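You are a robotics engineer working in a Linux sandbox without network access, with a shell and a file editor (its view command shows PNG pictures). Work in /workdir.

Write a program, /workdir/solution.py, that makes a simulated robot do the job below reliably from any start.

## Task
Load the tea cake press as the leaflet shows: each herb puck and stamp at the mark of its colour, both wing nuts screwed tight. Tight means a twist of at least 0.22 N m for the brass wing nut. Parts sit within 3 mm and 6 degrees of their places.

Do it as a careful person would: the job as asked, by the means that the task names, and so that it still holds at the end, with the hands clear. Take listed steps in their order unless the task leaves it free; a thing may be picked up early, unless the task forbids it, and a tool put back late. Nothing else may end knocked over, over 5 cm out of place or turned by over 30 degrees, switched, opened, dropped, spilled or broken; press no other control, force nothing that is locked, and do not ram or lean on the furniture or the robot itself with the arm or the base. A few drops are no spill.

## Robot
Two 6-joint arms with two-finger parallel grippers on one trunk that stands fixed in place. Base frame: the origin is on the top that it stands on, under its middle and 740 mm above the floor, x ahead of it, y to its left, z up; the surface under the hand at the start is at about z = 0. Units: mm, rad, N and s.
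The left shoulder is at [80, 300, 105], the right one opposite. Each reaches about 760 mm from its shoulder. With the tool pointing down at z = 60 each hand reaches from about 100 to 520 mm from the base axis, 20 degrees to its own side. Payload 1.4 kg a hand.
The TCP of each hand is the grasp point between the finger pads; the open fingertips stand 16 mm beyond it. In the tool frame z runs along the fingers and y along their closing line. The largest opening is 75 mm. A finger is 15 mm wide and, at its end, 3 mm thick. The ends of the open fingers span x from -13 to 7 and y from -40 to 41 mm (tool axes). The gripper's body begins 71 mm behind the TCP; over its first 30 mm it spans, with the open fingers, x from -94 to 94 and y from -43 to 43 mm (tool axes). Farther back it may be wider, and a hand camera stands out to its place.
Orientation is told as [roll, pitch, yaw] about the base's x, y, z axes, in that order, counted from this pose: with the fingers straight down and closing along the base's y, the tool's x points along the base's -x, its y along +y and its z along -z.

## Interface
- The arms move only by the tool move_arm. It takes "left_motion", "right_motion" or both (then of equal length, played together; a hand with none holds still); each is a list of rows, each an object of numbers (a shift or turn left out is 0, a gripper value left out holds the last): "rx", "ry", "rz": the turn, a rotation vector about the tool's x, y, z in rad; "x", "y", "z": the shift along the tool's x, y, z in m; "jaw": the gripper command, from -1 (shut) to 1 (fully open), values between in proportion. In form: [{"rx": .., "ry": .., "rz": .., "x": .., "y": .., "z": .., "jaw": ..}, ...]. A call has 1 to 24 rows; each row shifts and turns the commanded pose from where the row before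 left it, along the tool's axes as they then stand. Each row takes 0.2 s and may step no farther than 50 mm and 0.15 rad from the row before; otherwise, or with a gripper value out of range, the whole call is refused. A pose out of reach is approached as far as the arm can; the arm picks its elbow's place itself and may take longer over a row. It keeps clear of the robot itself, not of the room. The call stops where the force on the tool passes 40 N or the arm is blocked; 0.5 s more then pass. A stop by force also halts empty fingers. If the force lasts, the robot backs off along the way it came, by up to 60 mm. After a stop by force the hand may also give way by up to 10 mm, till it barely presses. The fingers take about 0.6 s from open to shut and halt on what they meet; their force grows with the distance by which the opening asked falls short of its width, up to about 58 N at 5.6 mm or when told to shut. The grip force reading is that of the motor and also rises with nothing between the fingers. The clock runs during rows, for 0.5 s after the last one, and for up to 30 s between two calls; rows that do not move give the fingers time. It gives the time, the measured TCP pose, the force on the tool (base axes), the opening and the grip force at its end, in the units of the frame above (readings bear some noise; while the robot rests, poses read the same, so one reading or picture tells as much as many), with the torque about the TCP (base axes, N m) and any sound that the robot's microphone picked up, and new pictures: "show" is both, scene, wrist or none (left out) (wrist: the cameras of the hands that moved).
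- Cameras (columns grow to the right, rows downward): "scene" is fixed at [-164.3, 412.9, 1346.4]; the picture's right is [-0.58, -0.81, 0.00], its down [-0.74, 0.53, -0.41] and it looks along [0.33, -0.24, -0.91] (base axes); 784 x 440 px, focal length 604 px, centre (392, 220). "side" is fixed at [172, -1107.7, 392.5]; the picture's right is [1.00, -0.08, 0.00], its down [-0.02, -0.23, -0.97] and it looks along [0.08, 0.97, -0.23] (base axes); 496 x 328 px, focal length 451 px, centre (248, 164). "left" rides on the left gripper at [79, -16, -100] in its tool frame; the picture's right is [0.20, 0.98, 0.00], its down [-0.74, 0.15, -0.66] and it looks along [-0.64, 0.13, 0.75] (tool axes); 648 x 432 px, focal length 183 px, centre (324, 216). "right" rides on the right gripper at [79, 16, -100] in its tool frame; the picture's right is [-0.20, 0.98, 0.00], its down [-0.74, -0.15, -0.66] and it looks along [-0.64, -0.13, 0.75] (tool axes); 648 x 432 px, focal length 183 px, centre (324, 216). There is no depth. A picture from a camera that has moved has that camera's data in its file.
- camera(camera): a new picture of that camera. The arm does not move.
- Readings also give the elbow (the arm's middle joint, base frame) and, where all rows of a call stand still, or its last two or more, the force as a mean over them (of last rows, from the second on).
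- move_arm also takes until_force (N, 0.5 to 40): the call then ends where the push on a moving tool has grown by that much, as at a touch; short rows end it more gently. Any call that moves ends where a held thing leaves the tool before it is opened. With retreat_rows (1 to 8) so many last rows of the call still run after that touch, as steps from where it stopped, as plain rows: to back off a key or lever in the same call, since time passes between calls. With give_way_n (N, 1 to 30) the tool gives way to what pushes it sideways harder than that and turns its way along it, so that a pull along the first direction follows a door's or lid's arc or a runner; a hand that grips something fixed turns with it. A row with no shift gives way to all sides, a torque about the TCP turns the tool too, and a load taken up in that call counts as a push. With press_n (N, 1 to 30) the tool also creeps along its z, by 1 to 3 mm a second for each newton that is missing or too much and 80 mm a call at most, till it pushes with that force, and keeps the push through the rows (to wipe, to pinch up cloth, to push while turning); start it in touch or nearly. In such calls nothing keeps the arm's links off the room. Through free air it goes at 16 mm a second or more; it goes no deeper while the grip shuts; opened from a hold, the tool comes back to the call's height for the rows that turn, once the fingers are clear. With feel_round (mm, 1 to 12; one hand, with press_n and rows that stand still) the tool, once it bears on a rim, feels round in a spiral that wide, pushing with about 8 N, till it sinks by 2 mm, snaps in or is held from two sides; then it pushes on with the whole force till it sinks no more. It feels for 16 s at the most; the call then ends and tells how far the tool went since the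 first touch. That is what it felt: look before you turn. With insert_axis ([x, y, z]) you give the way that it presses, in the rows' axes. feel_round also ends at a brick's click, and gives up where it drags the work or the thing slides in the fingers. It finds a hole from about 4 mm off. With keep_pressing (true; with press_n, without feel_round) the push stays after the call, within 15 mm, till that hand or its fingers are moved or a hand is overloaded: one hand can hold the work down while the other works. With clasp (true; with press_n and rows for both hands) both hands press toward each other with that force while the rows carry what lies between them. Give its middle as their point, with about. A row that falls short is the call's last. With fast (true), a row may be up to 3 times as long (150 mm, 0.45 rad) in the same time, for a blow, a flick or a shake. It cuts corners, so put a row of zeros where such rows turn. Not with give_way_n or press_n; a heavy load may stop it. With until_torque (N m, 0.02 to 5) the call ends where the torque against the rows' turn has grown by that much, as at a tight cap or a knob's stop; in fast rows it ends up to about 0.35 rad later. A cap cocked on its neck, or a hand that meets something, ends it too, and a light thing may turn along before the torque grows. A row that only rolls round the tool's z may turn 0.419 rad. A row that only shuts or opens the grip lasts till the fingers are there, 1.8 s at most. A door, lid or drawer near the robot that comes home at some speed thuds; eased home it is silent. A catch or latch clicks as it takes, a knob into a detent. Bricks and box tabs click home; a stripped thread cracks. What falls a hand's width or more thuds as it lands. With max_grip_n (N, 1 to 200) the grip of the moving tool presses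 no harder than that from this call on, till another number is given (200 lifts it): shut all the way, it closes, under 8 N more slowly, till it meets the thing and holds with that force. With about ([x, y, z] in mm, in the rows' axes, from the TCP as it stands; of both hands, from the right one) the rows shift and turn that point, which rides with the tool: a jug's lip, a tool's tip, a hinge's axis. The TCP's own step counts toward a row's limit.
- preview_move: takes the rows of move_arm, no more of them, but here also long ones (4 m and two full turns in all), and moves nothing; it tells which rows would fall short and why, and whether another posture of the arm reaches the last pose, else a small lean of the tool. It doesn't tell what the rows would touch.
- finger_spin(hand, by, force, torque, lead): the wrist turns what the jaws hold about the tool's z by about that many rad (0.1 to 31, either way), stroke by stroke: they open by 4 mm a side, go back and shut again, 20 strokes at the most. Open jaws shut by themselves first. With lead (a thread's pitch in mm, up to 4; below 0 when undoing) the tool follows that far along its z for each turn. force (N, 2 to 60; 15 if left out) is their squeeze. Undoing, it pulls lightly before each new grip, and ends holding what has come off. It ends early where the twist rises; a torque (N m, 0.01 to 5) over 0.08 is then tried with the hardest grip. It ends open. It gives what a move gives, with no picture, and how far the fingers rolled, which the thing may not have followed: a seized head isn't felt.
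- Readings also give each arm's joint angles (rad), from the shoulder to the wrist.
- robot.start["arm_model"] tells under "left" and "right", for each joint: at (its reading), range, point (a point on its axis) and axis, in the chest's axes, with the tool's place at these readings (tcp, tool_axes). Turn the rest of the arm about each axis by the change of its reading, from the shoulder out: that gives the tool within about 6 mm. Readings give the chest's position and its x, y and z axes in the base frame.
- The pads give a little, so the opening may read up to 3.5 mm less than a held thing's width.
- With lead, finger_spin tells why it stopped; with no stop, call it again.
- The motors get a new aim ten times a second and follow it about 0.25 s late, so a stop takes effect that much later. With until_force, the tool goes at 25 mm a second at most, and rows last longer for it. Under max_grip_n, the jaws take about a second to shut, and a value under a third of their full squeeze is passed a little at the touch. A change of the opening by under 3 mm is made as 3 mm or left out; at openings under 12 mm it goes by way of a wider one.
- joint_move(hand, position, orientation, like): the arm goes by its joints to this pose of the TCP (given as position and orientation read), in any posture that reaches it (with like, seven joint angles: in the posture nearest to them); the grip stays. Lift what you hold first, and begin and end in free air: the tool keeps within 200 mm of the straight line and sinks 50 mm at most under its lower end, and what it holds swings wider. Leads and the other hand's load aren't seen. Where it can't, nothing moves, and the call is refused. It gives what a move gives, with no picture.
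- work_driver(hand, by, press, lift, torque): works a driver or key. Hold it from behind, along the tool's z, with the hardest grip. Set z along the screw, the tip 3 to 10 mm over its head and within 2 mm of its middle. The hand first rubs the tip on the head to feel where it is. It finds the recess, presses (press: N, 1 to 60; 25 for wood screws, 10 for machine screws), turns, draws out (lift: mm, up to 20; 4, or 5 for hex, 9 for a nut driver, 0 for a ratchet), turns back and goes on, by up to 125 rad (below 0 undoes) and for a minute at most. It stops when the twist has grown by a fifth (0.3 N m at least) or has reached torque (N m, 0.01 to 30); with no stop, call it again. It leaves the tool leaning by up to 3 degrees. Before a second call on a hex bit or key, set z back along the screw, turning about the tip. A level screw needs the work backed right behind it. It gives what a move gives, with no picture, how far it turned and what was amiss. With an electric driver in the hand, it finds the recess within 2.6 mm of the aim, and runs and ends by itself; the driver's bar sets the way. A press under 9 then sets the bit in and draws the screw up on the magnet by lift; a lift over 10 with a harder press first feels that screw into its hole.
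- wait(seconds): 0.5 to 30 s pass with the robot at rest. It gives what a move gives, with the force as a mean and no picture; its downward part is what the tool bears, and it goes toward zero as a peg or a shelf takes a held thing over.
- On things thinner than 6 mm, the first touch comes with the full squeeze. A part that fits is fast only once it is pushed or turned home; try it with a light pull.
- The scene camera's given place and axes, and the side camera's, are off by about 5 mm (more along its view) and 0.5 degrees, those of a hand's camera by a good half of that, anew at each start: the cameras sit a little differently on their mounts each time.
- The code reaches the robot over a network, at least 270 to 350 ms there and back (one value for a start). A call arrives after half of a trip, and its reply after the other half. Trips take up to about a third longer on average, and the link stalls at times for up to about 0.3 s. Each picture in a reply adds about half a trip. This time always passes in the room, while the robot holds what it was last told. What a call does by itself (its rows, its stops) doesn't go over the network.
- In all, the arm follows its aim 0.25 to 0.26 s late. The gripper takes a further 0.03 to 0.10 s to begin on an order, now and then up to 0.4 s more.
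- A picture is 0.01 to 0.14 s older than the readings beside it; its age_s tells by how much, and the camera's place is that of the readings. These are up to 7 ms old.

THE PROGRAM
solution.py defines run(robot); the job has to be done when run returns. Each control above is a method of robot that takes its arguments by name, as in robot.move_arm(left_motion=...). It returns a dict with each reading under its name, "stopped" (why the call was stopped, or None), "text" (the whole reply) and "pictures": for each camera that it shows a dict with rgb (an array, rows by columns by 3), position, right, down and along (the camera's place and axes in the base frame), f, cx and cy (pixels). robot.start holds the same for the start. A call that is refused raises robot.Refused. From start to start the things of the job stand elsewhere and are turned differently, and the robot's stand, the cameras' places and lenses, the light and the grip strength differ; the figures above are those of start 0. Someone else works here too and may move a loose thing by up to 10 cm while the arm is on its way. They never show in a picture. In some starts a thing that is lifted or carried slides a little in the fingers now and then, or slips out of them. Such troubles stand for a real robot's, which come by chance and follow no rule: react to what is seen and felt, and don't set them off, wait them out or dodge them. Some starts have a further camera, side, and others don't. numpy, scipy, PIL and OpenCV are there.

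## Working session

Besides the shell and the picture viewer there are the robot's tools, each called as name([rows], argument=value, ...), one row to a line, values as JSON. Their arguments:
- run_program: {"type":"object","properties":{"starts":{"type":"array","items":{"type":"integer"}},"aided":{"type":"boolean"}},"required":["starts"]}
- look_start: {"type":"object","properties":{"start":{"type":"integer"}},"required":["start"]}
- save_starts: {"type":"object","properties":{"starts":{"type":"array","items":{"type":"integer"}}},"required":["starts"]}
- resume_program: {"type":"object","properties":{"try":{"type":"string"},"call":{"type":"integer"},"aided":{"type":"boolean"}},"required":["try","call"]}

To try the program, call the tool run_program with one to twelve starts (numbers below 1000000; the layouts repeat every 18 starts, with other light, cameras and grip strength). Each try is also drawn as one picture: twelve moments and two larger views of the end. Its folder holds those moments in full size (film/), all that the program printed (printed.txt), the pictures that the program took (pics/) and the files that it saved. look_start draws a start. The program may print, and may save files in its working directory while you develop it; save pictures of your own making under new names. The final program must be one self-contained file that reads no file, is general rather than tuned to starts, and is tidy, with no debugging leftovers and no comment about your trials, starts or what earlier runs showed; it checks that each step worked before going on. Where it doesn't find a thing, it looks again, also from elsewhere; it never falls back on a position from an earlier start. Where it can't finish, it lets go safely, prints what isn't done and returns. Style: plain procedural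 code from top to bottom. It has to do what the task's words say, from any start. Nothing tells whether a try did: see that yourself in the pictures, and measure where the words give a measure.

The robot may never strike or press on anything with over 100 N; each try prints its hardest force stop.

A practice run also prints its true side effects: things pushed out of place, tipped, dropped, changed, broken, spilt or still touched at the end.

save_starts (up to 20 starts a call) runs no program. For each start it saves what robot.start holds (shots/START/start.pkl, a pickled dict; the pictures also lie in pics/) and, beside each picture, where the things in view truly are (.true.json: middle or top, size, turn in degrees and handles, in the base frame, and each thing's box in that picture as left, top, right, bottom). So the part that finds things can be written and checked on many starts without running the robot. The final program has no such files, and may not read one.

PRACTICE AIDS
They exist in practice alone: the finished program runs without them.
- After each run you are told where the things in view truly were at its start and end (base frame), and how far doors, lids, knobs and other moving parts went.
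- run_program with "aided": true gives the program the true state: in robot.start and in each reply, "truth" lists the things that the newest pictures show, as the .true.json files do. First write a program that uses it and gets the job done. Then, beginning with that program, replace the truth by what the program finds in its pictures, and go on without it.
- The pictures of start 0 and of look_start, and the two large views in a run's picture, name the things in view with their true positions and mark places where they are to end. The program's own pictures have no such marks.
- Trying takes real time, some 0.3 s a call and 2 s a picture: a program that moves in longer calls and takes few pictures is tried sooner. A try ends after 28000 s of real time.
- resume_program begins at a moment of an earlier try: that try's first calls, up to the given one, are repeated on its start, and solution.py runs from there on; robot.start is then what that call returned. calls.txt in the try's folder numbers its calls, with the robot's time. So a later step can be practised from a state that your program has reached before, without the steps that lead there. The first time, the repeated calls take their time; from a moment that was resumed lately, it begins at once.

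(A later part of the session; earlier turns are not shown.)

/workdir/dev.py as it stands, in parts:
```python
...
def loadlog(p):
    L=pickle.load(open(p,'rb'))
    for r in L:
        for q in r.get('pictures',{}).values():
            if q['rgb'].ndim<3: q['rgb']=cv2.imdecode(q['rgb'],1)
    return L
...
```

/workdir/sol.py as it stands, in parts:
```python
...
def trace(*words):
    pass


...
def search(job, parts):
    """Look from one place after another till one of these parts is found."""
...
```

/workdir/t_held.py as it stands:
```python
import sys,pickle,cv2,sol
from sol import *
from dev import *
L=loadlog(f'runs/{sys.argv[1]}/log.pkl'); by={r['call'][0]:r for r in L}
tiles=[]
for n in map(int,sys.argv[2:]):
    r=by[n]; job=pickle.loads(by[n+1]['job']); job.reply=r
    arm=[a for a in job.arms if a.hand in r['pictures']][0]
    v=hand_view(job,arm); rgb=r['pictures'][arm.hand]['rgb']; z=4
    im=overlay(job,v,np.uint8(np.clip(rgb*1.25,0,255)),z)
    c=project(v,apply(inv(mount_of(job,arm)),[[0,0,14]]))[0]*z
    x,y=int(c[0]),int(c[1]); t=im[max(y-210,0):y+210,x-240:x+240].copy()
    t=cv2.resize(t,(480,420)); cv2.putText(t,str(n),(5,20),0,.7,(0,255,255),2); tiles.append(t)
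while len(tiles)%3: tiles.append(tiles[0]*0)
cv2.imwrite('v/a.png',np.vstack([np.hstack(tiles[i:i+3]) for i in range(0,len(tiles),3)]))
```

run_program(starts=[20,21,24,27], aided=true)

```text
start 20: the program ran to its end; ended at 901 s after 399 calls; force stops 0; side effects: none; picture: runs/017_start20/film.png
truly, at the start (base frame, mm): press bed middle [257.0, 182.0, 59.0], turned 135.0 degrees; mould ring middle [242.0, 566.0, 25.0], turned 9.0 degrees; hawthorn puck middle [318.0, 437.0, 16.0], turned -169.0 degrees; red stamp middle [319.0, -144.0, 27.0], turned -20.0 degrees; mould ring middle [236.0, 495.0, 25.0], turned -83.0 degrees; chrysanthemum puck middle [296.0, 586.0, 16.0], turned -83.0 degrees; yellow stamp middle [338.0, -222.0, 27.0], turned -95.0 degrees; mould ring middle [246.0, 412.0, 25.0], turned -83.0 degrees; mint puck middle [314.0, 513.0, 16.0], turned -34.0 degrees; green stamp middle [364.0, -67.0, 27.0], turned 142.0 degrees; press beam middle [368.0, 511.0, 15.0], turned -83.0 degrees; black collar middle [292.0, -92.0, 15.0], turned 70.0 degrees; black collar middle [209.0, -164.0, 15.0], turned 155.0 degrees; brass wing nut middle [263.0, -44.0, 20.0], turned 175.0 degrees; brass wing nut middle [264.0, -235.0, 20.0], turned 39.0 degrees; mould board middle [296.0, 502.0, 6.0], turned -83.0 degrees
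truly, at the end (base frame, mm): press bed middle [257.0, 182.0, 59.0], turned 134.0 degrees; mould ring middle [220.0, 221.0, 35.0], turned -89.0 degrees; hawthorn puck middle [295.0, 144.0, 32.0], turned 116.0 degrees; red stamp middle [296.0, 143.0, 59.0], turned -26.0 degrees; mould ring middle [257.0, 182.0, 35.0], turned -130.0 degrees; yellow stamp middle [257.0, 182.0, 59.0], turned -38.0 degrees; mould ring middle [296.0, 144.0, 35.0], turned -34.0 degrees; mint puck middle [219.0, 221.0, 32.0], turned -105.0 degrees; green stamp middle [221.0, 221.0, 58.0], turned 61.0 degrees; press beam middle [256.0, 182.0, 85.0], turned 134.0 degrees; black collar middle [329.0, 109.0, 99.0], turned 168.0 degrees; black collar middle [186.0, 255.0, 98.0], turned -144.0 degrees; brass wing nut middle [329.0, 109.0, 118.0], turned 66.0 degrees; brass wing nut middle [186.0, 255.0, 117.0], turned 47.0 degrees; mould board middle [296.0, 502.0, 6.0], turned -83.0 degrees; stamp board middle [294.0, -138.0, 6.0], turned -95.0 degrees
Mishap at 173 s: the puck did not go in.
Mishap at 190 s: the puck is not where it was.
The press is loaded and both wing nuts are tight.
calls 399 pics 177 real 1603 s clock 901.3

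start 21: the program ran to its end; ended at 178 s after 92 calls; force stops 1, the hardest at 63 N; side effects: press herbs yellow is still touched; press bed is still touched; picture: runs/017_start21/film.png
truly, at the start (base frame, mm): press bed middle [279.0, 140.0, 59.0], turned -3.0 degrees; mould ring middle [234.0, 441.0, 25.0], turned -90.0 degrees; hawthorn puck middle [305.0, 275.0, 16.0], turned -90.0 degrees; red stamp middle [367.0, -192.0, 27.0], turned -95.0 degrees; mould ring middle [234.0, 358.0, 25.0], turned -90.0 degrees; chrysanthemum puck middle [307.0, 460.0, 16.0], turned 160.0 degrees; yellow stamp middle [311.0, -324.0, 27.0], turned 49.0 degrees; mould ring middle [234.0, 275.0, 25.0], turned -90.0 degrees; mint puck middle [307.0, 367.0, 16.0], turned 77.0 degrees; green stamp middle [341.0, -138.0, 27.0], turned -90.0 degrees; press beam middle [367.0, 358.0, 15.0], turned -90.0 degrees; black collar middle [277.0, -213.0, 15.0], turned -128.0 degrees; black collar middle [404.0, -239.0, 7.0], turned 180.0 degrees; brass wing nut middle [283.0, -105.0, 20.0], turned 150.0 degrees; brass wing nut middle [236.0, -307.0, 20.0], turned 102.0 degrees; mould board middle [294.0, 358.0, 6.0], turned -90.0 degrees
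truly, at the end (base frame, mm): press bed middle [279.0, 140.0, 59.0], turned -3.0 degrees; mould ring middle [279.0, 140.0, 35.0], turned 179.0 degrees; hawthorn puck middle [225.0, 143.0, 38.0], turned -85.0 degrees; red stamp middle [367.0, -192.0, 27.0], turned -95.0 degrees; mould ring middle [225.0, 143.0, 35.0], turned -156.0 degrees; chrysanthemum puck middle [268.0, 137.0, 88.0], turned 122.0 degrees; yellow stamp middle [311.0, -324.0, 27.0], turned 49.0 degrees; mould ring middle [333.0, 138.0, 35.0], turned -44.0 degrees; mint puck middle [307.0, 367.0, 16.0], turned 77.0 degrees; green stamp middle [341.0, -138.0, 27.0], turned -90.0 degrees; press beam middle [367.0, 358.0, 15.0], turned -90.0 degrees; black collar middle [277.0, -213.0, 15.0], turned -128.0 degrees; black collar middle [404.0, -239.0, 7.0], turned 180.0 degrees; brass wing nut middle [283.0, -105.0, 20.0], turned 150.0 degrees; brass wing nut middle [236.0, -307.0, 20.0], turned 102.0 degrees; stamp board middle [291.0, -218.0, 6.0], turned -90.0 degrees
Mishap at 158 s: the puck did not go in.
Mishap at 162 s: the left arm was stopped on its way (out of reach).
Mishap at 163 s: the left arm was stopped on its way (out of reach).
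Mishap at 165 s: the left arm was stopped on its way (out of reach).
Mishap at 166 s: the left arm was stopped on its way (out of reach).
Mishap at 167 s: the left arm was stopped on its way (out of reach).
Mishap at 168 s: the left arm was stopped on its way (out of reach).
Stopped: the same step went wrong seven times. Not done: placing puck 2, placing puck 3, placing stamp 1, placing stamp 2, placing stamp 3, placing beam 1, placing collar 1, placing collar 2, screwing on nut 1, screwing on nut 2, tightening nut 2 to 0.25 N m, tightening nut 1 to 0.45 N m, tightening nut 2 to 0.45 N m, tightening nut 1 to 0.45 N m.
Mishap at 170 s: the left arm was stopped on its way (out of reach).
Mishap at 171 s: the left arm was stopped on its way (out of reach).
Mishap at 172 s: the left arm was stopped on its way (out of reach).
Mishap at 174 s: the left arm was stopped on its way (out of reach).
Mishap at 175 s: the left arm was stopped on its way (out of reach).
Mishap at 176 s: the left arm was stopped on its way (out of reach).
Mishap at 177 s: the left arm was stopped on its way (out of reach).
The hands could not be taken aside: the same step went wrong seven times.
calls 92 pics 60 real 295 s clock 177.4

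start 24: the program ran to its end; ended at 1026 s after 490 calls; force stops 0; side effects: none; picture: runs/017_start24/film.png
truly, at the start (base frame, mm): press bed middle [271.0, 82.0, 59.0], turned -161.0 degrees; mould ring middle [181.0, 495.0, 25.0], turned -90.0 degrees; hawthorn puck middle [252.0, 329.0, 16.0], turned -90.0 degrees; red stamp middle [283.0, -155.0, 27.0], turned -87.0 degrees; mould ring middle [176.0, 431.0, 25.0], turned -113.0 degrees; chrysanthemum puck middle [252.0, 495.0, 16.0], turned -90.0 degrees; yellow stamp middle [305.0, -209.0, 27.0], turned 86.0 degrees; mould ring middle [181.0, 329.0, 25.0], turned -90.0 degrees; mint puck middle [252.0, 412.0, 16.0], turned -90.0 degrees; green stamp middle [262.0, -84.0, 27.0], turned 23.0 degrees; press beam middle [314.0, 412.0, 15.0], turned -90.0 degrees; black collar middle [191.0, -132.0, 15.0], turned -87.0 degrees; black collar middle [250.0, -274.0, 15.0], turned -18.0 degrees; brass wing nut middle [188.0, -69.0, 20.0], turned -177.0 degrees; brass wing nut middle [198.0, -249.0, 20.0], turned -177.0 degrees; mould board middle [241.0, 412.0, 6.0], turned -90.0 degrees
truly, at the end (base frame, mm): press bed middle [271.0, 85.0, 59.0], turned -160.0 degrees; mould ring middle [221.0, 67.0, 35.0], turned -130.0 degrees; hawthorn puck middle [322.0, 103.0, 32.0], turned 129.0 degrees; red stamp middle [322.0, 103.0, 59.0], turned -5.0 degrees; mould ring middle [271.0, 85.0, 35.0], turned 35.0 degrees; chrysanthemum puck middle [270.0, 85.0, 32.0], turned -113.0 degrees; yellow stamp middle [270.0, 85.0, 59.0], turned 134.0 degrees; mould ring middle [322.0, 103.0, 35.0], turned 85.0 degrees; mint puck middle [220.0, 66.0, 32.0], turned -100.0 degrees; green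 stamp middle [221.0, 67.0, 59.0], turned 111.0 degrees; press beam middle [271.0, 85.0, 85.0], turned -160.0 degrees; black collar middle [367.0, 120.0, 98.0], turned -6.0 degrees; brass wing nut middle [367.0, 120.0, 117.0], turned 68.0 degrees; brass wing nut middle [175.0, 50.0, 119.0], turned 19.0 degrees; mould board middle [241.0, 412.0, 6.0], turned -90.0 degrees; stamp board middle [233.0, -156.0, 6.0], turned -87.0 degrees
Mishap at 380 s: the collar did not go in.
Mishap at 427 s: the collar did not go in.
The press is loaded and both wing nuts are tight.
calls 490 pics 187 real 1871 s clock 1025.8

start 27: the program ran to its end; ended at 993 s after 417 calls; force stops 1, the hardest at 41 N; side effects: none; picture: runs/017_start27/film.png
truly, at the start (base frame, mm): press bed middle [240.0, 153.0, 59.0], turned 170.0 degrees; mould ring middle [224.0, 546.0, 25.0], turned -86.0 degrees; hawthorn puck middle [306.0, 385.0, 16.0], turned -86.0 degrees; red stamp middle [359.0, -113.0, 27.0], turned 178.0 degrees; mould ring middle [230.0, 463.0, 25.0], turned -86.0 degrees; chrysanthemum puck middle [295.0, 551.0, 16.0], turned -86.0 degrees; yellow stamp middle [328.0, -206.0, 27.0], turned -15.0 degrees; mould ring middle [235.0, 381.0, 25.0], turned -86.0 degrees; mint puck middle [283.0, 497.0, 16.0], turned -78.0 degrees; green stamp middle [317.0, -29.0, 27.0], turned -143.0 degrees; press beam middle [363.0, 472.0, 15.0], turned -86.0 degrees; black collar middle [207.0, -92.0, 15.0], turned 111.0 degrees; black collar middle [302.0, -94.0, 15.0], turned 79.0 degrees; brass wing nut middle [206.0, -10.0, 20.0], turned 159.0 degrees; brass wing nut middle [263.0, -207.0, 20.0], turned -173.0 degrees; mould board middle [290.0,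 467.0, 6.0], turned -86.0 degrees
truly, at the end (base frame, mm): press bed middle [240.0, 153.0, 59.0], turned 170.0 degrees; mould ring middle [187.0, 162.0, 35.0], turned -154.0 degrees; hawthorn puck middle [292.0, 143.0, 32.0], turned 78.0 degrees; red stamp middle [293.0, 143.0, 59.0], turned -150.0 degrees; mould ring middle [240.0, 153.0, 35.0], turned 81.0 degrees; chrysanthemum puck middle [241.0, 154.0, 32.0], turned -143.0 degrees; yellow stamp middle [241.0, 153.0, 59.0], turned 7.0 degrees; mould ring middle [293.0, 143.0, 35.0], turned 115.0 degrees; mint puck middle [187.0, 162.0, 32.0], turned -133.0 degrees; green stamp middle [188.0, 162.0, 58.0], turned -131.0 degrees; press beam middle [240.0, 153.0, 85.0], turned 170.0 degrees; black collar middle [341.0, 135.0, 99.0], turned 73.0 degrees; black collar middle [140.0, 170.0, 98.0], turned 35.0 degrees; brass wing nut middle [139.0, 171.0, 117.0], turned -33.0 degrees; brass wing nut middle [341.0, 136.0, 118.0], turned 77.0 degrees; mould board middle [290.0, 467.0, 6.0], turned -86.0 degrees
Mishap at 148 s: the left arm cannot reach there.
Mishap at 423 s: the collar did not go in.
The press is loaded and both wing nuts are tight.
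calls 417 pics 174 real 1703 s clock 993.0
```

```bash
cd /workdir; cat > tr.sh <<'EOF'
#!/bin/bash
# tr.sh run from to [extra filter]
grep -v "candidate\| part \|${4:-XXXX}" runs/$1/trace.txt | awk -v a=$2 -v b=$3 '$1>=a && $1<=b' | sed "s/move_arm //; s/np.float64//g; s/the force on the tool changed.*/FORCE/; s/stopped in row/stop/" | cut -c1-${W:-165}
EOF
chmod +x tr.sh; ./tr.sh 017_start21 44 80 "TRUTH ring\|landmark board"
```

```text
44 > left 2  [306.0 278.3 48.3] F [0.7 -0.6 -0.9] Mz 0.02 gap 32.60 6.80 
45 > left 10  [227.4 148.9 90.0] F [0.4 0.2 0.5] Mz 0.01 gap 32.60 6.90 
45 TRUTH puck [-54.2 3.2 68.0] tilt 1 yaw -90.00
45 landmark bed 0.80 0.53 2.98 [-0.3 -1.1 -0.1 | -0.0 0.2 0.0]
45 held puck 0.57 0.84 0.51 [0.2 0.2 -0.6 | -0.1 0.5 0.0]
45 slid 0.00 0.65 [1.3 0.5 -1.9 | -0.2 -1.7 0.0]
45 ERR [2.2 3.2 41.3 | -0.2 -1.8 -0.2]
46 > left 2  [226.2 146.8 81.1] F [-0.4 0.7 1.2] Mz -0.03 gap 32.60 7.10 
46 TRUTH puck [-55.1 1.1 60.0] tilt 1 yaw -89.00
46 landmark bed 0.83 0.48 1.00 [-0.5 -0.2 -0.2 | 0.0 0.1 -0.1]
46 held puck 0.60 0.86 0.47 [-0.1 0.2 0.1 | -0.0 0.1 -0.1]
46 ERR [0.8 1.5 32.3 | 0.0 -0.3 0.1]
47 > left 2  [225.4 144.5 80.2] F [-1.3 0.7 -0.4] Mz 0.01 gap 32.60 6.70 
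47 TRUTH puck [-56.0 -0.9 58.0] tilt 1 yaw -89.00
47 landmark bed 0.80 0.46 2.46 [-0.3 -0.8 -0.0 | -0.1 0.1 -0.1]
47 held puck 0.63 0.85 0.47 [0.0 -0.0 -0.1 | 0.0 -0.0 -0.1]
47 ERR [0.4 -0.3 31.1 | 0.2 -0.2 0.0]
48 > left 3 {'until_force': 12} [225.4 144.8 71.3] F [0.8 -0.1 2.9] Mz 0.03 gap 32.60 6.80 
48 TRUTH puck [-56.0 -0.9 49.0] tilt 4 yaw -89.00
48 landmark bed 0.79 0.44 2.02 [0.4 0.6 -0.1 | 0.0 -0.1 0.0]
48 held puck 0.21 0.83 0.24 [0.0 -0.1 -0.1 | 0.0 -0.0 -0.0]
48 ERR [-0.1 -0.5 22.4 | 0.2 0.1 -0.1]
48 inserted 0.52 -0.62
49 > left 1  [225.4 145.1 70.8] F [-0.7 0.5 0.4] Mz -0.01 gap 41.60 0.00 
49 TRUTH puck [-54.1 0.2 22.0] tilt 24 yaw -86.00
50 > left 3  [225.1 144.5 101.8] F [0.6 0.2 -1.0] Mz -0.05 gap 41.60 0.10 
50 landmark bed 0.79 0.53 1.26 [-0.9 -0.2 0.2 | 0.1 0.1 -0.1]
50 sits puck 0.96 73
50 STEP placing puck 2 109.10
50 plans [(13.2), (inf)]
51 > left 16  [306.3 454.6 62.7] F [-1.7 -0.7 0.1] Mz 0.04 gap 52.60 0.10 
52 > left 2  [306.6 458.1 43.6] F [-2.9 -2.4 0.1] Mz 0.00 gap 52.60 0.00 
53 > left 1  [306.8 458.5 29.4] F [-0.2 -0.6 1.5] Mz -0.01 gap 52.60 0.00 
54 > left 1 {'max_grip_n': 6} [307.4 459.2 28.9] F [2.7 0.5 1.7] Mz 0.00 gap 32.30 7.90 
54 gripped puck 32.30 [-0.7 -0.1 0.9 | 0.2 -0.0 0.2]
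55 > left 2  [307.1 459.2 49.7] F [2.9 1.9 -0.2] Mz 0.03 gap 32.30 6.90 
56 > left 16  [282.9 143.6 90.0] F [-0.3 -0.2 0.1] Mz -0.04 gap 32.30 7.40 
56 TRUTH puck [0.9 1.1 69.0] tilt 1 yaw 126.00
56 landmark bed 0.89 0.52 2.12 [-0.4 0.1 -0.6 | -0.1 0.0 0.1]
56 held puck 0.54 0.92 0.58 [0.5 -0.1 -0.3 | -0.0 0.1 -0.0]
56 ERR [1.5 0.5 43.4 | -0.1 0.3 -0.2]
57 > left 2  [280.0 142.5 77.5] F [1.4 -0.4 1.4] Mz -0.03 gap 32.30 7.40 
57 TRUTH puck [-1.0 -0.1 56.0] tilt 1 yaw 126.00
57 landmark bed 0.88 0.48 2.68 [-0.5 -0.7 0.0 | -0.1 0.0 -0.2]
57 held puck 0.65 0.97 0.58 [0.2 0.1 -0.4 | -0.0 0.0 -0.0]
57 ERR [-0.6 0.2 30.4 | -0.1 0.2 -0.1]
58 > left 3 {'until_force': 12} [281.5 142.8 69.1] F [1.3 -1.4 2.1] Mz 0.01 gap 32.30 8.00 
58 TRUTH puck [0.9 1.1 47.0] tilt 2 yaw 126.00
58 landmark bed 0.90 0.45 1.18 [0.2 -0.0 -0.3 | -0.1 -0.0 0.1]
58 held puck 0.20 0.96 0.24 [0.1 0.0 -0.0 | -0.0 -0.2 -0.0]
58 slid -0.50 0.67 [-4.0 -0.5 4.8 | 0.2 -2.9 -0.1]
58 ERR [1.4 0.1 26.1 | 0.7 -31.8 0.3]
58 inserted 1.44 3.13
59 > left 6  [274.6 142.6 98.2] F [-4.6 -0.5 35.1] Mz -0.05 gap 32.60 8.60 
59 TRUTH puck [-11.9 -2.6 74.0] tilt 25 yaw 122.00
59 landmark bed 0.89 0.44 28.80 [-3.3 3.2 -6.2 | 0.6 1.0 0.2]
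59 held puck 0.51 0.94 0.67 [0.9 -0.2 -1.0 | 0.1 0.7 -0.0]
59 slid 0.00 0.62 [1.0 -0.2 -3.2 | 0.1 0.5 -0.0]
59 ERR [-11.8 -4.3 57.6 | -5.6 -5.1 0.1]
60 > left 2  [273.6 141.3 100.7] F [2.6 -1.7 17.0] Mz -0.06 gap 32.30 8.30 stop 2 (left hand): the force on the tool passed its limit at 63 N (the readings are from 
60 TRUTH puck [-10.9 -2.6 71.0] tilt 24 yaw 123.00
60 landmark bed 0.87 0.48 43.89 [-0.7 -1.7 4.6 | -0.4 -0.2 -0.1]
60 held puck 0.53 0.94 0.67 [0.2 0.2 -0.5 | -0.0 -0.7 0.1]
60 ERR [-11.0 -4.8 54.4 | -6.7 -7.4 0.6]
61 > left 2  [273.7 141.4 100.7] F [2.7 -1.4 17.2] Mz -0.09 gap 32.30 8.20  left hand out of reach, approached as far as the arm can: row 1 (row 1: joint 4 at its en
61 TRUTH puck [-10.9 -2.6 71.0] tilt 23 yaw 123.00
61 landmark bed 0.90 0.47 0.96 [0.0 0.1 0.1 | -0.0 -0.1 0.0]
61 held puck 0.62 0.94 0.67 [0.1 0.1 -0.5 | 0.0 -0.7 -0.1]
61 ERR [-10.8 -4.6 53.7 | -6.7 -8.1 0.6]
62 > left 7 {'until_force': 12} [273.7 141.4 100.6] F [2.0 -0.6 16.4] Mz -0.11 gap 32.30 8.10  left hand out of reach, approached as far as the arm can: row 1 (row 1
62 TRUTH puck [-10.9 -2.6 71.0] tilt 23 yaw 123.00
62 landmark bed 0.90 0.47 1.07 [-0.1 0.1 -0.1 | -0.0 -0.0 0.0]
62 held puck 0.59 0.94 0.67 [0.1 0.1 -0.3 | -0.0 -0.3 -0.1]
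62 ERR [-10.6 -4.6 53.3 | -6.7 -8.4 0.6]
62 inserted 11.57 30.33
63 > left 2  [273.7 141.4 100.6] F [1.6 -1.5 17.3] Mz -0.11 gap 32.30 8.80  left hand out of reach, approached as far as the arm can: row 1 (row 1: joint 4 at its en
63 TRUTH puck [-10.9 -2.6 71.0] tilt 23 yaw 123.00
63 landmark bed 0.89 0.47 0.63 [-0.1 0.0 -0.1 | -0.0 -0.0 0.0]
63 held puck 0.56 0.94 0.67 [0.0 0.0 -0.1 | 0.0 -0.2 0.0]
63 ERR [-10.6 -4.6 53.3 | -6.7 -8.6 0.6]
64 > left 2  [273.7 141.4 100.6] F [2.0 -0.7 16.7] Mz -0.08 gap 32.30 8.30  left hand out of reach, approached as far as the arm can: row 1 (row 1: joint 4 at its en
64 TRUTH puck [-10.9 -2.6 71.0] tilt 23 yaw 123.00
64 landmark bed 0.90 0.47 0.69 [-0.1 0.0 -0.1 | -0.0 -0.0 0.0]
64 held puck 0.57 0.94 0.67 [0.0 0.0 -0.1 | -0.0 -0.2 0.0]
64 ERR [-10.5 -4.6 53.2 | -6.7 -8.8 0.6]
65 > left 2  [273.7 141.3 100.6] F [1.8 -0.9 17.1] Mz -0.10 gap 32.30 8.10  left hand out of reach, approached as far as the arm can: row 1 (row 1: joint 4 at its en
65 TRUTH puck [-10.9 -2.6 71.0] tilt 23 yaw 123.00
65 landmark bed 0.90 0.47 0.64 [-0.1 -0.0 -0.1 | -0.0 0.0 0.0]
65 held puck 0.57 0.94 0.67 [0.1 0.0 -0.1 | 0.0 -0.3 -0.0]
65 ERR [-10.4 -4.6 53.1 | -6.7 -9.0 0.6]
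66 > left 7 {'until_force': 12} [273.7 141.3 100.6] F [1.9 -0.4 16.8] Mz -0.09 gap 32.30 7.70  left hand out of reach, approached as far as the arm can: row 1 (row 1
66 TRUTH puck [-10.9 -2.6 71.0] tilt 23 yaw 123.00
66 landmark bed 0.90 0.47 0.55 [-0.1 -0.0 -0.1 | -0.0 -0.0 0.0]
66 held puck 0.58 0.95 0.64 [0.1 0.1 -0.1 | 0.0 -0.3 0.0]
66 ERR [-10.3 -4.6 53.0 | -6.7 -9.4 0.7]
66 inserted 11.29 30.01
67 > left 2  [273.7 141.3 100.6] F [2.3 -1.4 16.4] Mz -0.06 gap 32.30 8.20  left hand out of reach, approached as far as the arm can: row 1 (row 1: joint 4 at its en
67 TRUTH puck [-10.9 -2.6 71.0] tilt 23 yaw 123.00
67 landmark bed 0.90 0.47 0.51 [-0.1 -0.0 -0.0 | -0.0 0.0 0.0]
67 held puck 0.57 0.94 0.64 [0.1 0.0 -0.1 | 0.0 -0.3 0.0]
67 ERR [-10.2 -4.6 52.9 | -6.7 -9.7 0.7]
68 > left 2  [273.7 141.3 100.6] F [2.0 -0.6 16.9] Mz -0.11 gap 32.30 7.90  left hand out of reach, approached as far as the arm can: row 1 (row 1: joint 4 at its en
68 TRUTH puck [-10.9 -2.6 71.0] tilt 23 yaw 123.00
68 landmark bed 0.90 0.47 0.46 [-0.1 0.0 -0.0 | -0.0 0.0 0.0]
68 held puck 0.57 0.94 0.62 [0.1 -0.0 0.0 | 0.0 -0.2 -0.0]
68 ERR [-10.2 -4.6 53.0 | -6.7 -9.9 0.7]
69 > left 2  [273.7 141.3 100.6] F [1.4 -0.7 17.0] Mz -0.10 gap 32.30 8.00  left hand out of reach, approached as far as the arm can: row 1 (row 1: joint 4 at its en
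69 TRUTH puck [-10.9 -2.6 71.0] tilt 23 yaw 123.00
69 landmark bed 0.90 0.47 0.43 [-0.1 0.0 -0.0 | -0.0 0.0 0.0]
69 held puck 0.56 0.95 0.62 [0.0 0.0 0.0 | 0.0 -0.2 -0.0]
69 ERR [-10.2 -4.6 53.0 | -6.7 -10.0 0.7]
70 > left 7 {'until_force': 12} [273.7 141.3 100.6] F [1.2 -0.7 15.8] Mz -0.09 gap 32.30 8.30  left hand out of reach, approached as far as the arm can: row 1 (row 1
70 TRUTH puck [-10.9 -2.6 71.0] tilt 23 yaw 123.00
70 landmark bed 0.90 0.47 0.42 [-0.1 0.0 -0.0 | -0.0 0.0 0.0]
70 held puck 0.59 0.95 0.58 [0.0 -0.0 -0.1 | -0.0 -0.1 -0.0]
70 ERR [-10.1 -4.6 52.9 | -6.7 -10.1 0.6]
70 inserted 11.11 29.92
71 > left 2  [273.7 141.3 100.6] F [2.2 -0.6 16.3] Mz -0.07 gap 32.30 8.30  left hand out of reach, approached as far as the arm can: row 1 (row 1: joint 4 at its en
71 TRUTH puck [-10.9 -2.6 71.0] tilt 23 yaw 123.00
71 landmark bed 0.90 0.47 0.50 [-0.1 0.0 -0.0 | -0.0 0.0 0.0]
71 held puck 0.58 0.95 0.62 [0.0 -0.0 0.0 | 0.0 -0.2 -0.0]
71 ERR [-10.1 -4.6 52.9 | -6.7 -10.3 0.6]
72 > left 2  [273.7 141.3 100.6] F [2.1 -1.1 16.2] Mz -0.08 gap 32.30 7.90  left hand out of reach, approached as far as the arm can: row 1 (row 1: joint 4 at its en
72 TRUTH puck [-10.9 -2.6 71.0] tilt 23 yaw 123.00
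72 landmark bed 0.90 0.47 0.44 [-0.1 0.0 -0.0 | -0.0 0.0 0.0]
72 held puck 0.58 0.95 0.58 [0.0 0.0 0.0 | -0.0 -0.1 -0.0]
72 ERR [-10.1 -4.6 53.0 | -6.7 -10.4 0.6]
73 > left 2  [273.8 141.3 100.6] F [1.1 -1.9 15.9] Mz -0.05 gap 32.30 8.00  left hand out of reach, approached as far as the arm can: row 1 (row 1: joint 4 at its en
73 TRUTH puck [-10.9 -2.6 71.0] tilt 23 yaw 123.00
73 landmark bed 0.90 0.47 0.39 [0.0 0.0 -0.0 | -0.0 0.0 0.0]
73 held puck 0.59 0.95 0.58 [0.0 -0.0 -0.0 | -0.0 -0.1 -0.0]
73 ERR [-10.0 -4.5 52.9 | -6.7 -10.5 0.6]
74 > left 7 {'until_force': 12} [273.8 141.3 100.6] F [1.5 -0.9 16.4] Mz -0.10 gap 32.30 8.10  left hand out of reach, approached as far as the arm can: row 1 (row 1
74 TRUTH puck [-10.9 -2.6 71.0] tilt 23 yaw 123.00
74 landmark bed 0.89 0.47 1.31 [-0.2 -0.1 -0.1 | -0.1 0.1 0.1]
74 held puck 0.58 0.95 0.58 [0.0 -0.0 -0.0 | -0.0 -0.1 -0.0]
74 ERR [-10.0 -4.5 52.9 | -6.8 -10.5 0.6]
74 inserted 10.96 29.87
75 > left 2  [273.8 141.3 100.5] F [1.5 -1.6 16.0] Mz -0.04 gap 32.30 7.70  left hand out of reach, approached as far as the arm can: row 1 (row 1: joint 4 at its en
75 TRUTH puck [-10.9 -2.6 71.0] tilt 23 yaw 123.00
75 landmark bed 0.89 0.47 1.07 [-0.1 0.1 -0.1 | -0.0 0.0 0.0]
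75 held puck 0.58 0.94 0.58 [0.0 0.0 -0.0 | -0.0 -0.1 -0.0]
75 ERR [-10.0 -4.5 52.8 | -6.8 -10.6 0.6]
76 > left 2  [273.8 141.3 100.5] F [1.2 -1.7 16.7] Mz -0.10 gap 32.30 7.80  left hand out of reach, approached as far as the arm can: row 1 (row 1: joint 4 at its en
76 TRUTH puck [-10.9 -2.6 71.0] tilt 23 yaw 122.00
76 landmark bed 0.89 0.47 0.81 [-0.1 0.1 -0.1 | -0.0 0.0 0.0]
76 held puck 0.58 0.95 0.58 [0.0 -0.0 0.0 | -0.0 -0.1 -0.0]
76 ERR [-9.9 -4.5 52.8 | -6.8 -10.7 0.6]
77 > left 2  [273.8 141.3 100.5] F [0.9 0.2 15.9] Mz -0.10 gap 32.30 8.30  left hand out of reach, approached as far as the arm can: row 1 (row 1: joint 4 at its end
77 TRUTH puck [-10.9 -2.6 71.0] tilt 23 yaw 122.00
77 landmark bed 0.90 0.47 0.83 [-0.0 0.1 -0.1 | -0.0 0.0 0.0]
77 held puck 0.58 0.94 0.58 [0.0 -0.0 -0.0 | -0.0 -0.1 -0.0]
77 ERR [-9.9 -4.5 52.8 | -6.8 -10.7 0.5]
78 > left 7 {'until_force': 12} [273.8 141.3 100.5] F [1.2 -0.2 16.6] Mz -0.08 gap 32.30 8.10  left hand out of reach, approached as far as the arm can: row 1 (row 1
78 TRUTH puck [-10.9 -2.6 71.0] tilt 23 yaw 122.00
78 landmark bed 0.89 0.47 0.78 [-0.0 0.1 -0.1 | -0.0 0.0 0.0]
78 held puck 0.59 0.94 0.58 [0.0 -0.0 0.0 | -0.0 -0.0 -0.0]
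78 ERR [-9.9 -4.5 52.8 | -6.8 -10.7 0.5]
78 inserted 10.88 29.79
78 MISHAP the puck did not go in
79 > right 10  [237.6 -345.2 172.0] F [1.4 -1.0 1.2] Mz 0.05 gap 75.00 0.00 
80 > left 24  [273.7 141.2 100.5] F [0.2 -0.5 15.5] Mz -0.05 gap 32.30 8.60  left hand out of reach, approached as far as the arm can: row 1 (row 1: joint 4 at its e
80 TRUTH puck [-10.8 -3.6 71.0] tilt 23 yaw 122.00
80 MISHAP the left arm was stopped on its way (out of reach)
```

```bash
cd /workdir; python - <<'EOF'
from dev import *
L=loadlog('runs/017_start21/log.pkl'); by={r['call'][0]:r for r in L}
print([(t['name'],t['size']) for t in by[0]['truth']][:6])
for n in (59,60,61,80): print(n,by[n]['left_joint angles'],[l for l in by[n]['text'].split('\n') if 'reach' in l or 'stopped' in l])
print(by[80]['call'][2]['left_motion'][:2])
EOF
for s in 20 21 24 27; do grep -A4 "inserted" runs/017_start$s/trace.txt | grep "TRUTH puck" | awk '{printf "%s:z%s/t%s ", $1,$6,$8}'; grep "sits" runs/017_start$s/trace.txt | cut -c1-70| awk '{printf "%s:%s %s; ", $1,$3,$4}'; echo; done; python t_held.py 017_start21 47 48 50 57 58 59
```

```text
[('press bed', [240.0, 96.0, 119.0]), ('mould ring', [44.0, 44.0, 34.0]), ('hawthorn puck', [35.0, 35.0, 16.0]), ('red stamp', [36.0, 36.0, 38.0]), ('mould ring', [44.0, 44.0, 34.0]), ('chrysanthemum puck', [35.0, 35.0, 16.0])]
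59 [0.44, 0.518, 0.0, 1.47, 1.597, 1.332, 0.284] []
60 [0.436, 0.475, 0.0, 1.501, 1.562, 1.318, 0.283] ['stopped in row 2 (left hand): the force on the tool passed its limit at 63 N (the readings are from after the stop); the commanded pose is now the measured one']
61 [0.436, 0.475, 0.0, 1.501, 1.562, 1.318, 0.283] ['left hand out of reach, approached as far as the arm can: row 1 (row 1: joint 4 at its end (1 is at the shoulder); short by 25.0 mm and 0.035 rad)']
80 [0.436, 0.475, 0.0, 1.503, 1.56, 1.318, 0.283] ['left hand out of reach, approached as far as the arm can: row 1 (row 1: joint 4 at its end (1 is at the shoulder); short by 14.0 mm and 0.087 rad)']
[{'x': 0.00626210856945039, 'y': -0.0012616399009512235, 'z': -0.012051979481092559, 'rx': 0.03504480813277502, 'ry': -0.06766826357150167, 'rz': 0.024032399742815985}, {'x': 0.006047103670998012, 'y': -0.001562414970288671, 'z': -0.012063964852710399, 'rx': 0.03382151199907191, 'ry': -0.06803409790462951, 'rz': 0.02483479153333647}]
47:z24.0]/t0 59:z51.0]/t8 63:z55.0]/t21 67:z55.0]/t7 71:z56.0]/t3 75:z55.0]/t2 96:z51.0]/t19 100:z24.0]/t0 112:z24.0]/t0 126:z24.0]/t0 139:z24.0]/t0 152:z24.0]/t0 14:ring 0.65; 26:ring 0.81; 37:ring 0.67; 48:puck 0.96; 101:puck 1.00; 113:puck 0.94; 127:stamp 0.49; 140:stamp 0.49; 153:stamp 0.50; 167:beam 0.59; 178:collar 0.63; 190:collar 0.73; 
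49:z22.0]/t24 59:z74.0]/t25 63:z71.0]/t23 67:z71.0]/t23 71:z71.0]/t23 75:z71.0]/t23 80:z71.0]/t23 15:ring 0.63; 26:ring 0.70; 38:ring 0.79; 50:puck 0.96; 
52:z24.0]/t0 64:z24.0]/t0 75:z24.0]/t0 88:z24.0]/t0 101:z24.0]/t0 115:z24.0]/t0 18:ring 0.60; 30:ring 0.60; 42:ring 0.59; 53:puck 0.95; 65:puck 0.98; 76:puck 0.92; 89:stamp 0.51; 102:stamp 0.69; 116:stamp 0.47; 129:beam 0.72; 208:collar 0.52; 221:collar 0.52; 
54:z48.0]/t10 71:z24.0]/t0 82:z24.0]/t0 95:z24.0]/t0 109:z24.0]/t0 123:z24.0]/t0 135:z24.0]/t0 18:ring 0.54; 30:ring 0.65; 42:ring 0.61; 72:puck 0.98; 83:puck 0.99; 96:puck 0.93; 110:stamp 0.45; 124:stamp 0.55; 136:stamp 0.46; 155:beam 0.66; 191:collar 0.87; 202:collar 0.67; 
```

View /workdir/v/a.png

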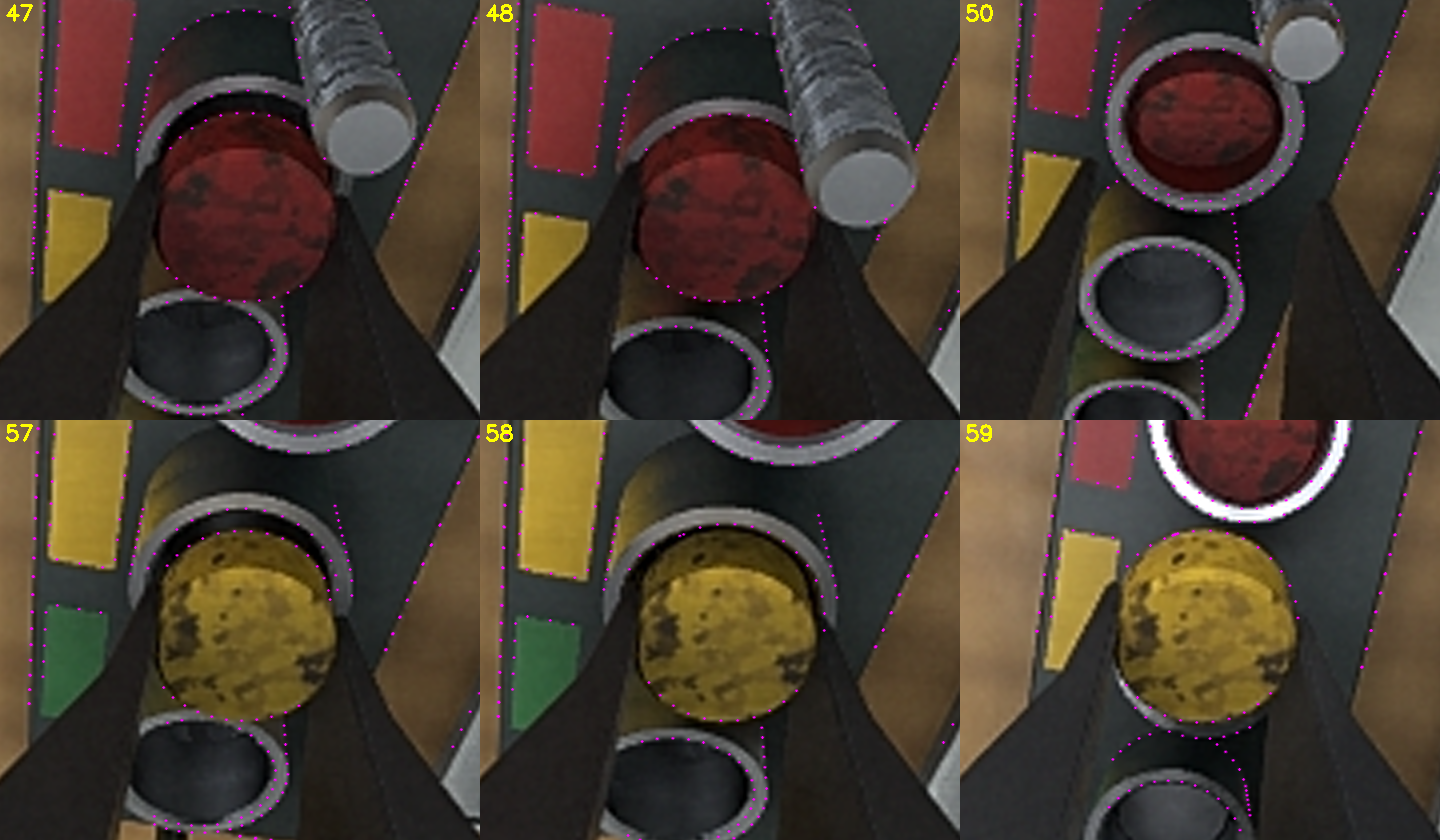

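```bash
cd /workdir; cat > t_ins.py <<'EOF'
"""compact insertion log: t_ins.py run from to"""
import sys,re
from collections import defaultdict
run,a,b=sys.argv[1],int(sys.argv[2]),int(sys.argv[3]); D=defaultdict(list)
for l in open(f'runs/{run}/trace.txt'):
    w=l.split()
    if w and w[0].isdigit() and a<=int(w[0])<=b: D[int(w[0])].append(l[len(w[0])+1:].strip())
kind=None
for n,ls in D.items():
    o=[]
    for l in ls:
        if l.startswith('held'): kind=l.split()[1]
    for l in ls:
        w=l.split()
        if w[0]=='>':
            m=re.search(r'\[([^\]]*)\] F \[([^\]]*)\].*gap (\S+) \S+ ?(.*)',l); o.append(f"{w[2][0]}{w[3]}{'u' if 'until' in l else ''} z{m[1].split()[2]} F[{m[2]}] g{m[3][:-1]} {'STOP' if m[4] else ''}")
        elif w[0]=='TRUTH' and w[1]==kind: o.append('T'+' '.join(w[2:5])+'t'+w[6])
        elif w[0]=='landmark' and w[1]=='bed': o.append(f'bed {w[2]}/{w[3]}/{w[4]}')
        elif w[0]=='held': o.append(f'h {w[2]}/{w[4]}')
        elif w[0] in('ERR','slid','inserted','MISHAP','sits','STEP','gripped','relay','plans'): o.append(l.replace('np.float64',''))
    print(n,' '.join(o))
EOF
python t_ins.py 017_start20 54 72; echo; python t_ins.py 017_start27 49 58
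```

```text
54 l22 z88.2 F[0.2 -0.6 1.0] g32.9  T[-0.7 0.7 66.0]t3 bed 0.84/0.44/2.08 h 0.58/0.58 ERR [0.1 0.1 41.4 | 0.2 -0.1 0.0]
55 l2 z79.0 F[-0.5 -0.3 0.4] g32.9  T[-0.7 0.7 57.0]t3 bed 0.86/0.40/1.18 h 0.52/0.58 slid 0.00 0.60 [-6.9 -0.8 0.1 | 0.2 6.7 -0.1] ERR [-7.4 -1.1 32.6 | 0.4 6.7 -0.0]
56 l2 z78.9 F[1.7 -2.0 -0.4] g32.9  T[-5.7 0.0 53.0]t9 bed 0.85/0.39/1.18 h 0.38/0.89 slid 0.00 0.51 [-5.6 -0.8 -0.3 | 0.3 4.1 0.0] ERR [-6.7 -1.0 30.9 | 0.7 4.4 -0.4]
57 l2 z80.8 F[0.5 -0.8 0.5] g32.9  T[-11.3 -1.4 54.0]t13 bed 0.83/0.41/0.43 h 0.07/0.89 slid 0.00 0.20 [-2.6 -0.5 -7.6 | 0.0 1.8 -0.0] slid 0.25 0.51 [-6.0 -1.5 -1.0 | 0.4 -9.4 -0.2] ERR [-10.0 -1.3 35.4 | 0.2 4.9 0.0]
58 l3u z70.3 F[-0.5 -1.3 8.0] g32.9  T[-16.3 -3.5 52.0]t0 bed 0.78/0.40/2.03 h 0.11/0.57 slid 0.25 0.46 [-3.7 -0.6 1.3 | 0.5 -5.5 -0.1] ERR [-9.0 -0.6 30.8 | 0.0 9.1 -0.5] inserted 9.05 7.81
59 l3 z73.0 F[0.5 -1.4 -1.2] g32.9  T[-24.7 -4.9 51.0]t8 bed 0.79/0.42/0.59 h 0.08/0.98 slid 0.25 0.27 [-6.0 -0.9 -8.5 | 0.5 -2.6 -0.1] ERR [-7.9 0.8 28.4 | 1.0 11.9 -0.4]
60 l3 z83.7 F[0.5 -4.1 4.2] g32.9  T[-32.5 0.0 57.0]t21 bed 0.84/0.42/4.99 h 0.04/1.00 slid 0.25 0.29 [9.4 -0.3 7.5 | 0.4 -16.0 0.0] ERR [9.7 -4.5 46.5 | -1.9 -2.2 0.2]
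61 l2 z72.2 F[-1.3 -4.1 7.1] g32.9  T[-53.0 0.7 24.0]t0 T[-29.0 0.7 50.0]t13 bed 0.81/0.35/4.10 h 0.19/0.87 ERR [6.4 -6.4 35.4 | -1.8 -2.1 0.8]
62 l4u z67.3 F[-1.5 -0.1 -1.1] g33.1 STOP T[-53.0 0.7 24.0]t0 T[-30.4 0.7 53.0]t1 bed 0.72/0.30/2.95 h 0.12/0.65 slid 0.25 0.29 [-1.5 -0.7 -1.5 | -0.2 7.9 -0.0] ERR [6.2 -7.9 34.4 | -3.6 20.1 0.3] inserted 10.10 11.39
63 l5 z76.5 F[-0.1 -5.2 3.8] g33.1  T[-24.0 -1.4 55.0]t21 bed 0.54/0.17/3.18 h 0.15/0.98 slid 0.00 0.23 [3.2 0.1 -3.9 | 0.0 -5.9 0.0] slid -0.25 0.34 [4.9 0.9 0.9 | -0.4 0.6 0.0] ERR [9.7 -4.1 32.5 | -2.2 -14.4 0.6]
64 l3 z70.5 F[-3.1 -2.4 -0.6] g33.1  T[-17.0 -2.8 54.0]t7 bed 0.73/0.32/4.34 h 0.09/0.87 slid 0.00 0.21 [-6.8 0.6 -0.1 | -0.1 -2.6 0.1] ERR [0.2 -2.3 29.9 | -0.5 0.3 -0.6]
65 l2 z72.2 F[-2.5 -3.3 -0.5] g33.1  T[-14.8 -7.8 56.0]t7 bed 0.76/0.33/1.37 h 0.14/0.54 slid 0.00 0.34 [0.8 0.2 5.6 | 0.2 -0.6 0.0] ERR [-1.3 2.2 37.0 | 0.5 -0.2 0.8]
66 l4u z71.9 F[-1.2 0.7 -0.7] g33.1 STOP T[-14.8 -6.4 55.0]t7 bed 0.70/0.28/7.53 h 0.31/0.82 ERR [-1.7 1.5 36.6 | -0.3 -0.5 1.3] inserted 2.26 13.57
67 l2 z70.8 F[-2.9 -0.7 5.2] g33.1  T[-21.9 -4.9 55.0]t7 bed 0.65/0.24/4.09 h 0.29/0.82 ERR [4.8 0.4 36.4 | -0.3 -0.2 0.1]
68 l2 z70.6 F[-1.5 -0.7 6.6] g33.1  T[-22.6 -4.2 54.0]t9 bed 0.64/0.23/2.55 h 0.33/0.83 ERR [5.0 -0.1 35.4 | 0.2 -4.3 -0.4]
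69 l2 z70.4 F[-1.4 0.3 6.8] g33.1  T[-24.0 -4.2 55.0]t6 bed 0.65/0.26/1.50 h 0.22/0.85 slid 0.25 0.31 [-5.3 -1.1 -9.4 | 1.6 1.1 0.0] ERR [-1.3 -0.8 32.3 | 1.4 13.8 -1.1]
70 l3u z68.9 F[-1.4 0.0 -2.1] g33.1 STOP T[-22.6 -2.8 51.0]t11 bed 0.72/0.23/4.17 h 0.14/0.60 slid -0.25 0.29 [3.3 -0.3 4.6 | 0.1 -0.4 -0.0] ERR [5.4 -3.8 26.7 | -0.7 -7.9 1.3] inserted 6.67 3.73
71 l3 z70.9 F[-2.8 -0.1 -0.6] g33.1  T[-16.3 -3.5 56.0]t3 bed 0.79/0.35/4.45 h 0.11/0.87 ERR [-3.0 -2.7 31.6 | -0.8 0.4 -0.2]
72 l2 z71.1 F[-3.2 -0.3 0.3] g33.1  T[-17.7 -4.9 56.0]t3 bed 0.82/0.34/0.78 h 0.10/0.87 slid 0.00 0.33 [4.7 0.6 4.9 | -0.3 1.4 -0.0] ERR [3.4 -1.2 36.6 | -0.4 2.1 -0.1]

49 l24 z152.4 F[3.2 -1.9 0.8] g32.4 
50 l14 z97.6 F[-1.0 0.9 0.5] g32.4  T[-55.7 -0.7 69.0]t1 bed 0.77/0.64/0.48 h 0.64/0.64 slid 0.00 0.71 [1.0 0.4 -1.6 | -0.2 -3.6 -0.1] ERR [-0.9 0.8 42.4 | -0.2 -3.6 -0.1]
51 l2 z87.6 F[1.4 -1.2 0.5] g32.4  T[-52.9 0.8 59.0]t2 bed 0.78/0.64/0.61 h 0.77/0.58 ERR [1.2 -0.4 31.8 | -0.2 -0.4 0.1]
52 l2 z87.1 F[0.5 -1.2 -0.2] g32.4  T[-53.9 0.6 58.0]t2 bed 0.78/0.64/1.51 h 0.74/0.58 ERR [0.0 -0.4 31.2 | -0.1 0.1 -0.0]
53 l3u z77.1 F[1.7 -1.2 1.1] g32.4  T[-53.9 0.6 48.0]t2 bed 0.78/0.63/2.34 h 0.17/0.24 slid 0.50 0.57 [-4.1 -1.0 6.4 | 0.3 -16.6 -0.0] ERR [-7.3 -1.0 30.8 | 0.3 12.3 -0.0] inserted 7.41 7.82
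54 l3 z77.9 F[-1.2 0.7 -1.6] g32.4  T[-51.7 5.1 48.0]t10 bed 0.70/0.63/1.96 h 0.28/0.70 ERR [-2.1 0.9 32.2 | 0.5 0.6 -0.2]
55 l2 z76.8 F[-1.8 0.4 0.2] g32.4  T[-49.7 5.5 47.0]t10 bed 0.70/0.63/1.36 h 0.23/0.70 slid 0.25 0.45 [7.8 -0.4 -2.4 | 0.1 2.8 -0.0] ERR [5.1 -0.2 28.7 | 0.2 17.2 -0.2] MISHAP the left arm cannot reach there
56 l23 z38.7 F[0.6 -0.2 1.1] g32.4  bed 0.60/0.31/0.53 h 0.32/0.54 slid -0.50 0.55 [-1.0 0.9 -6.6 | -0.2 -1.5 0.1]
57 l6 z22.7 F[-3.5 -0.2 -0.3] g32.4 
58 l1 z22.7 F[0.0 0.1 0.0] g47.4 
```

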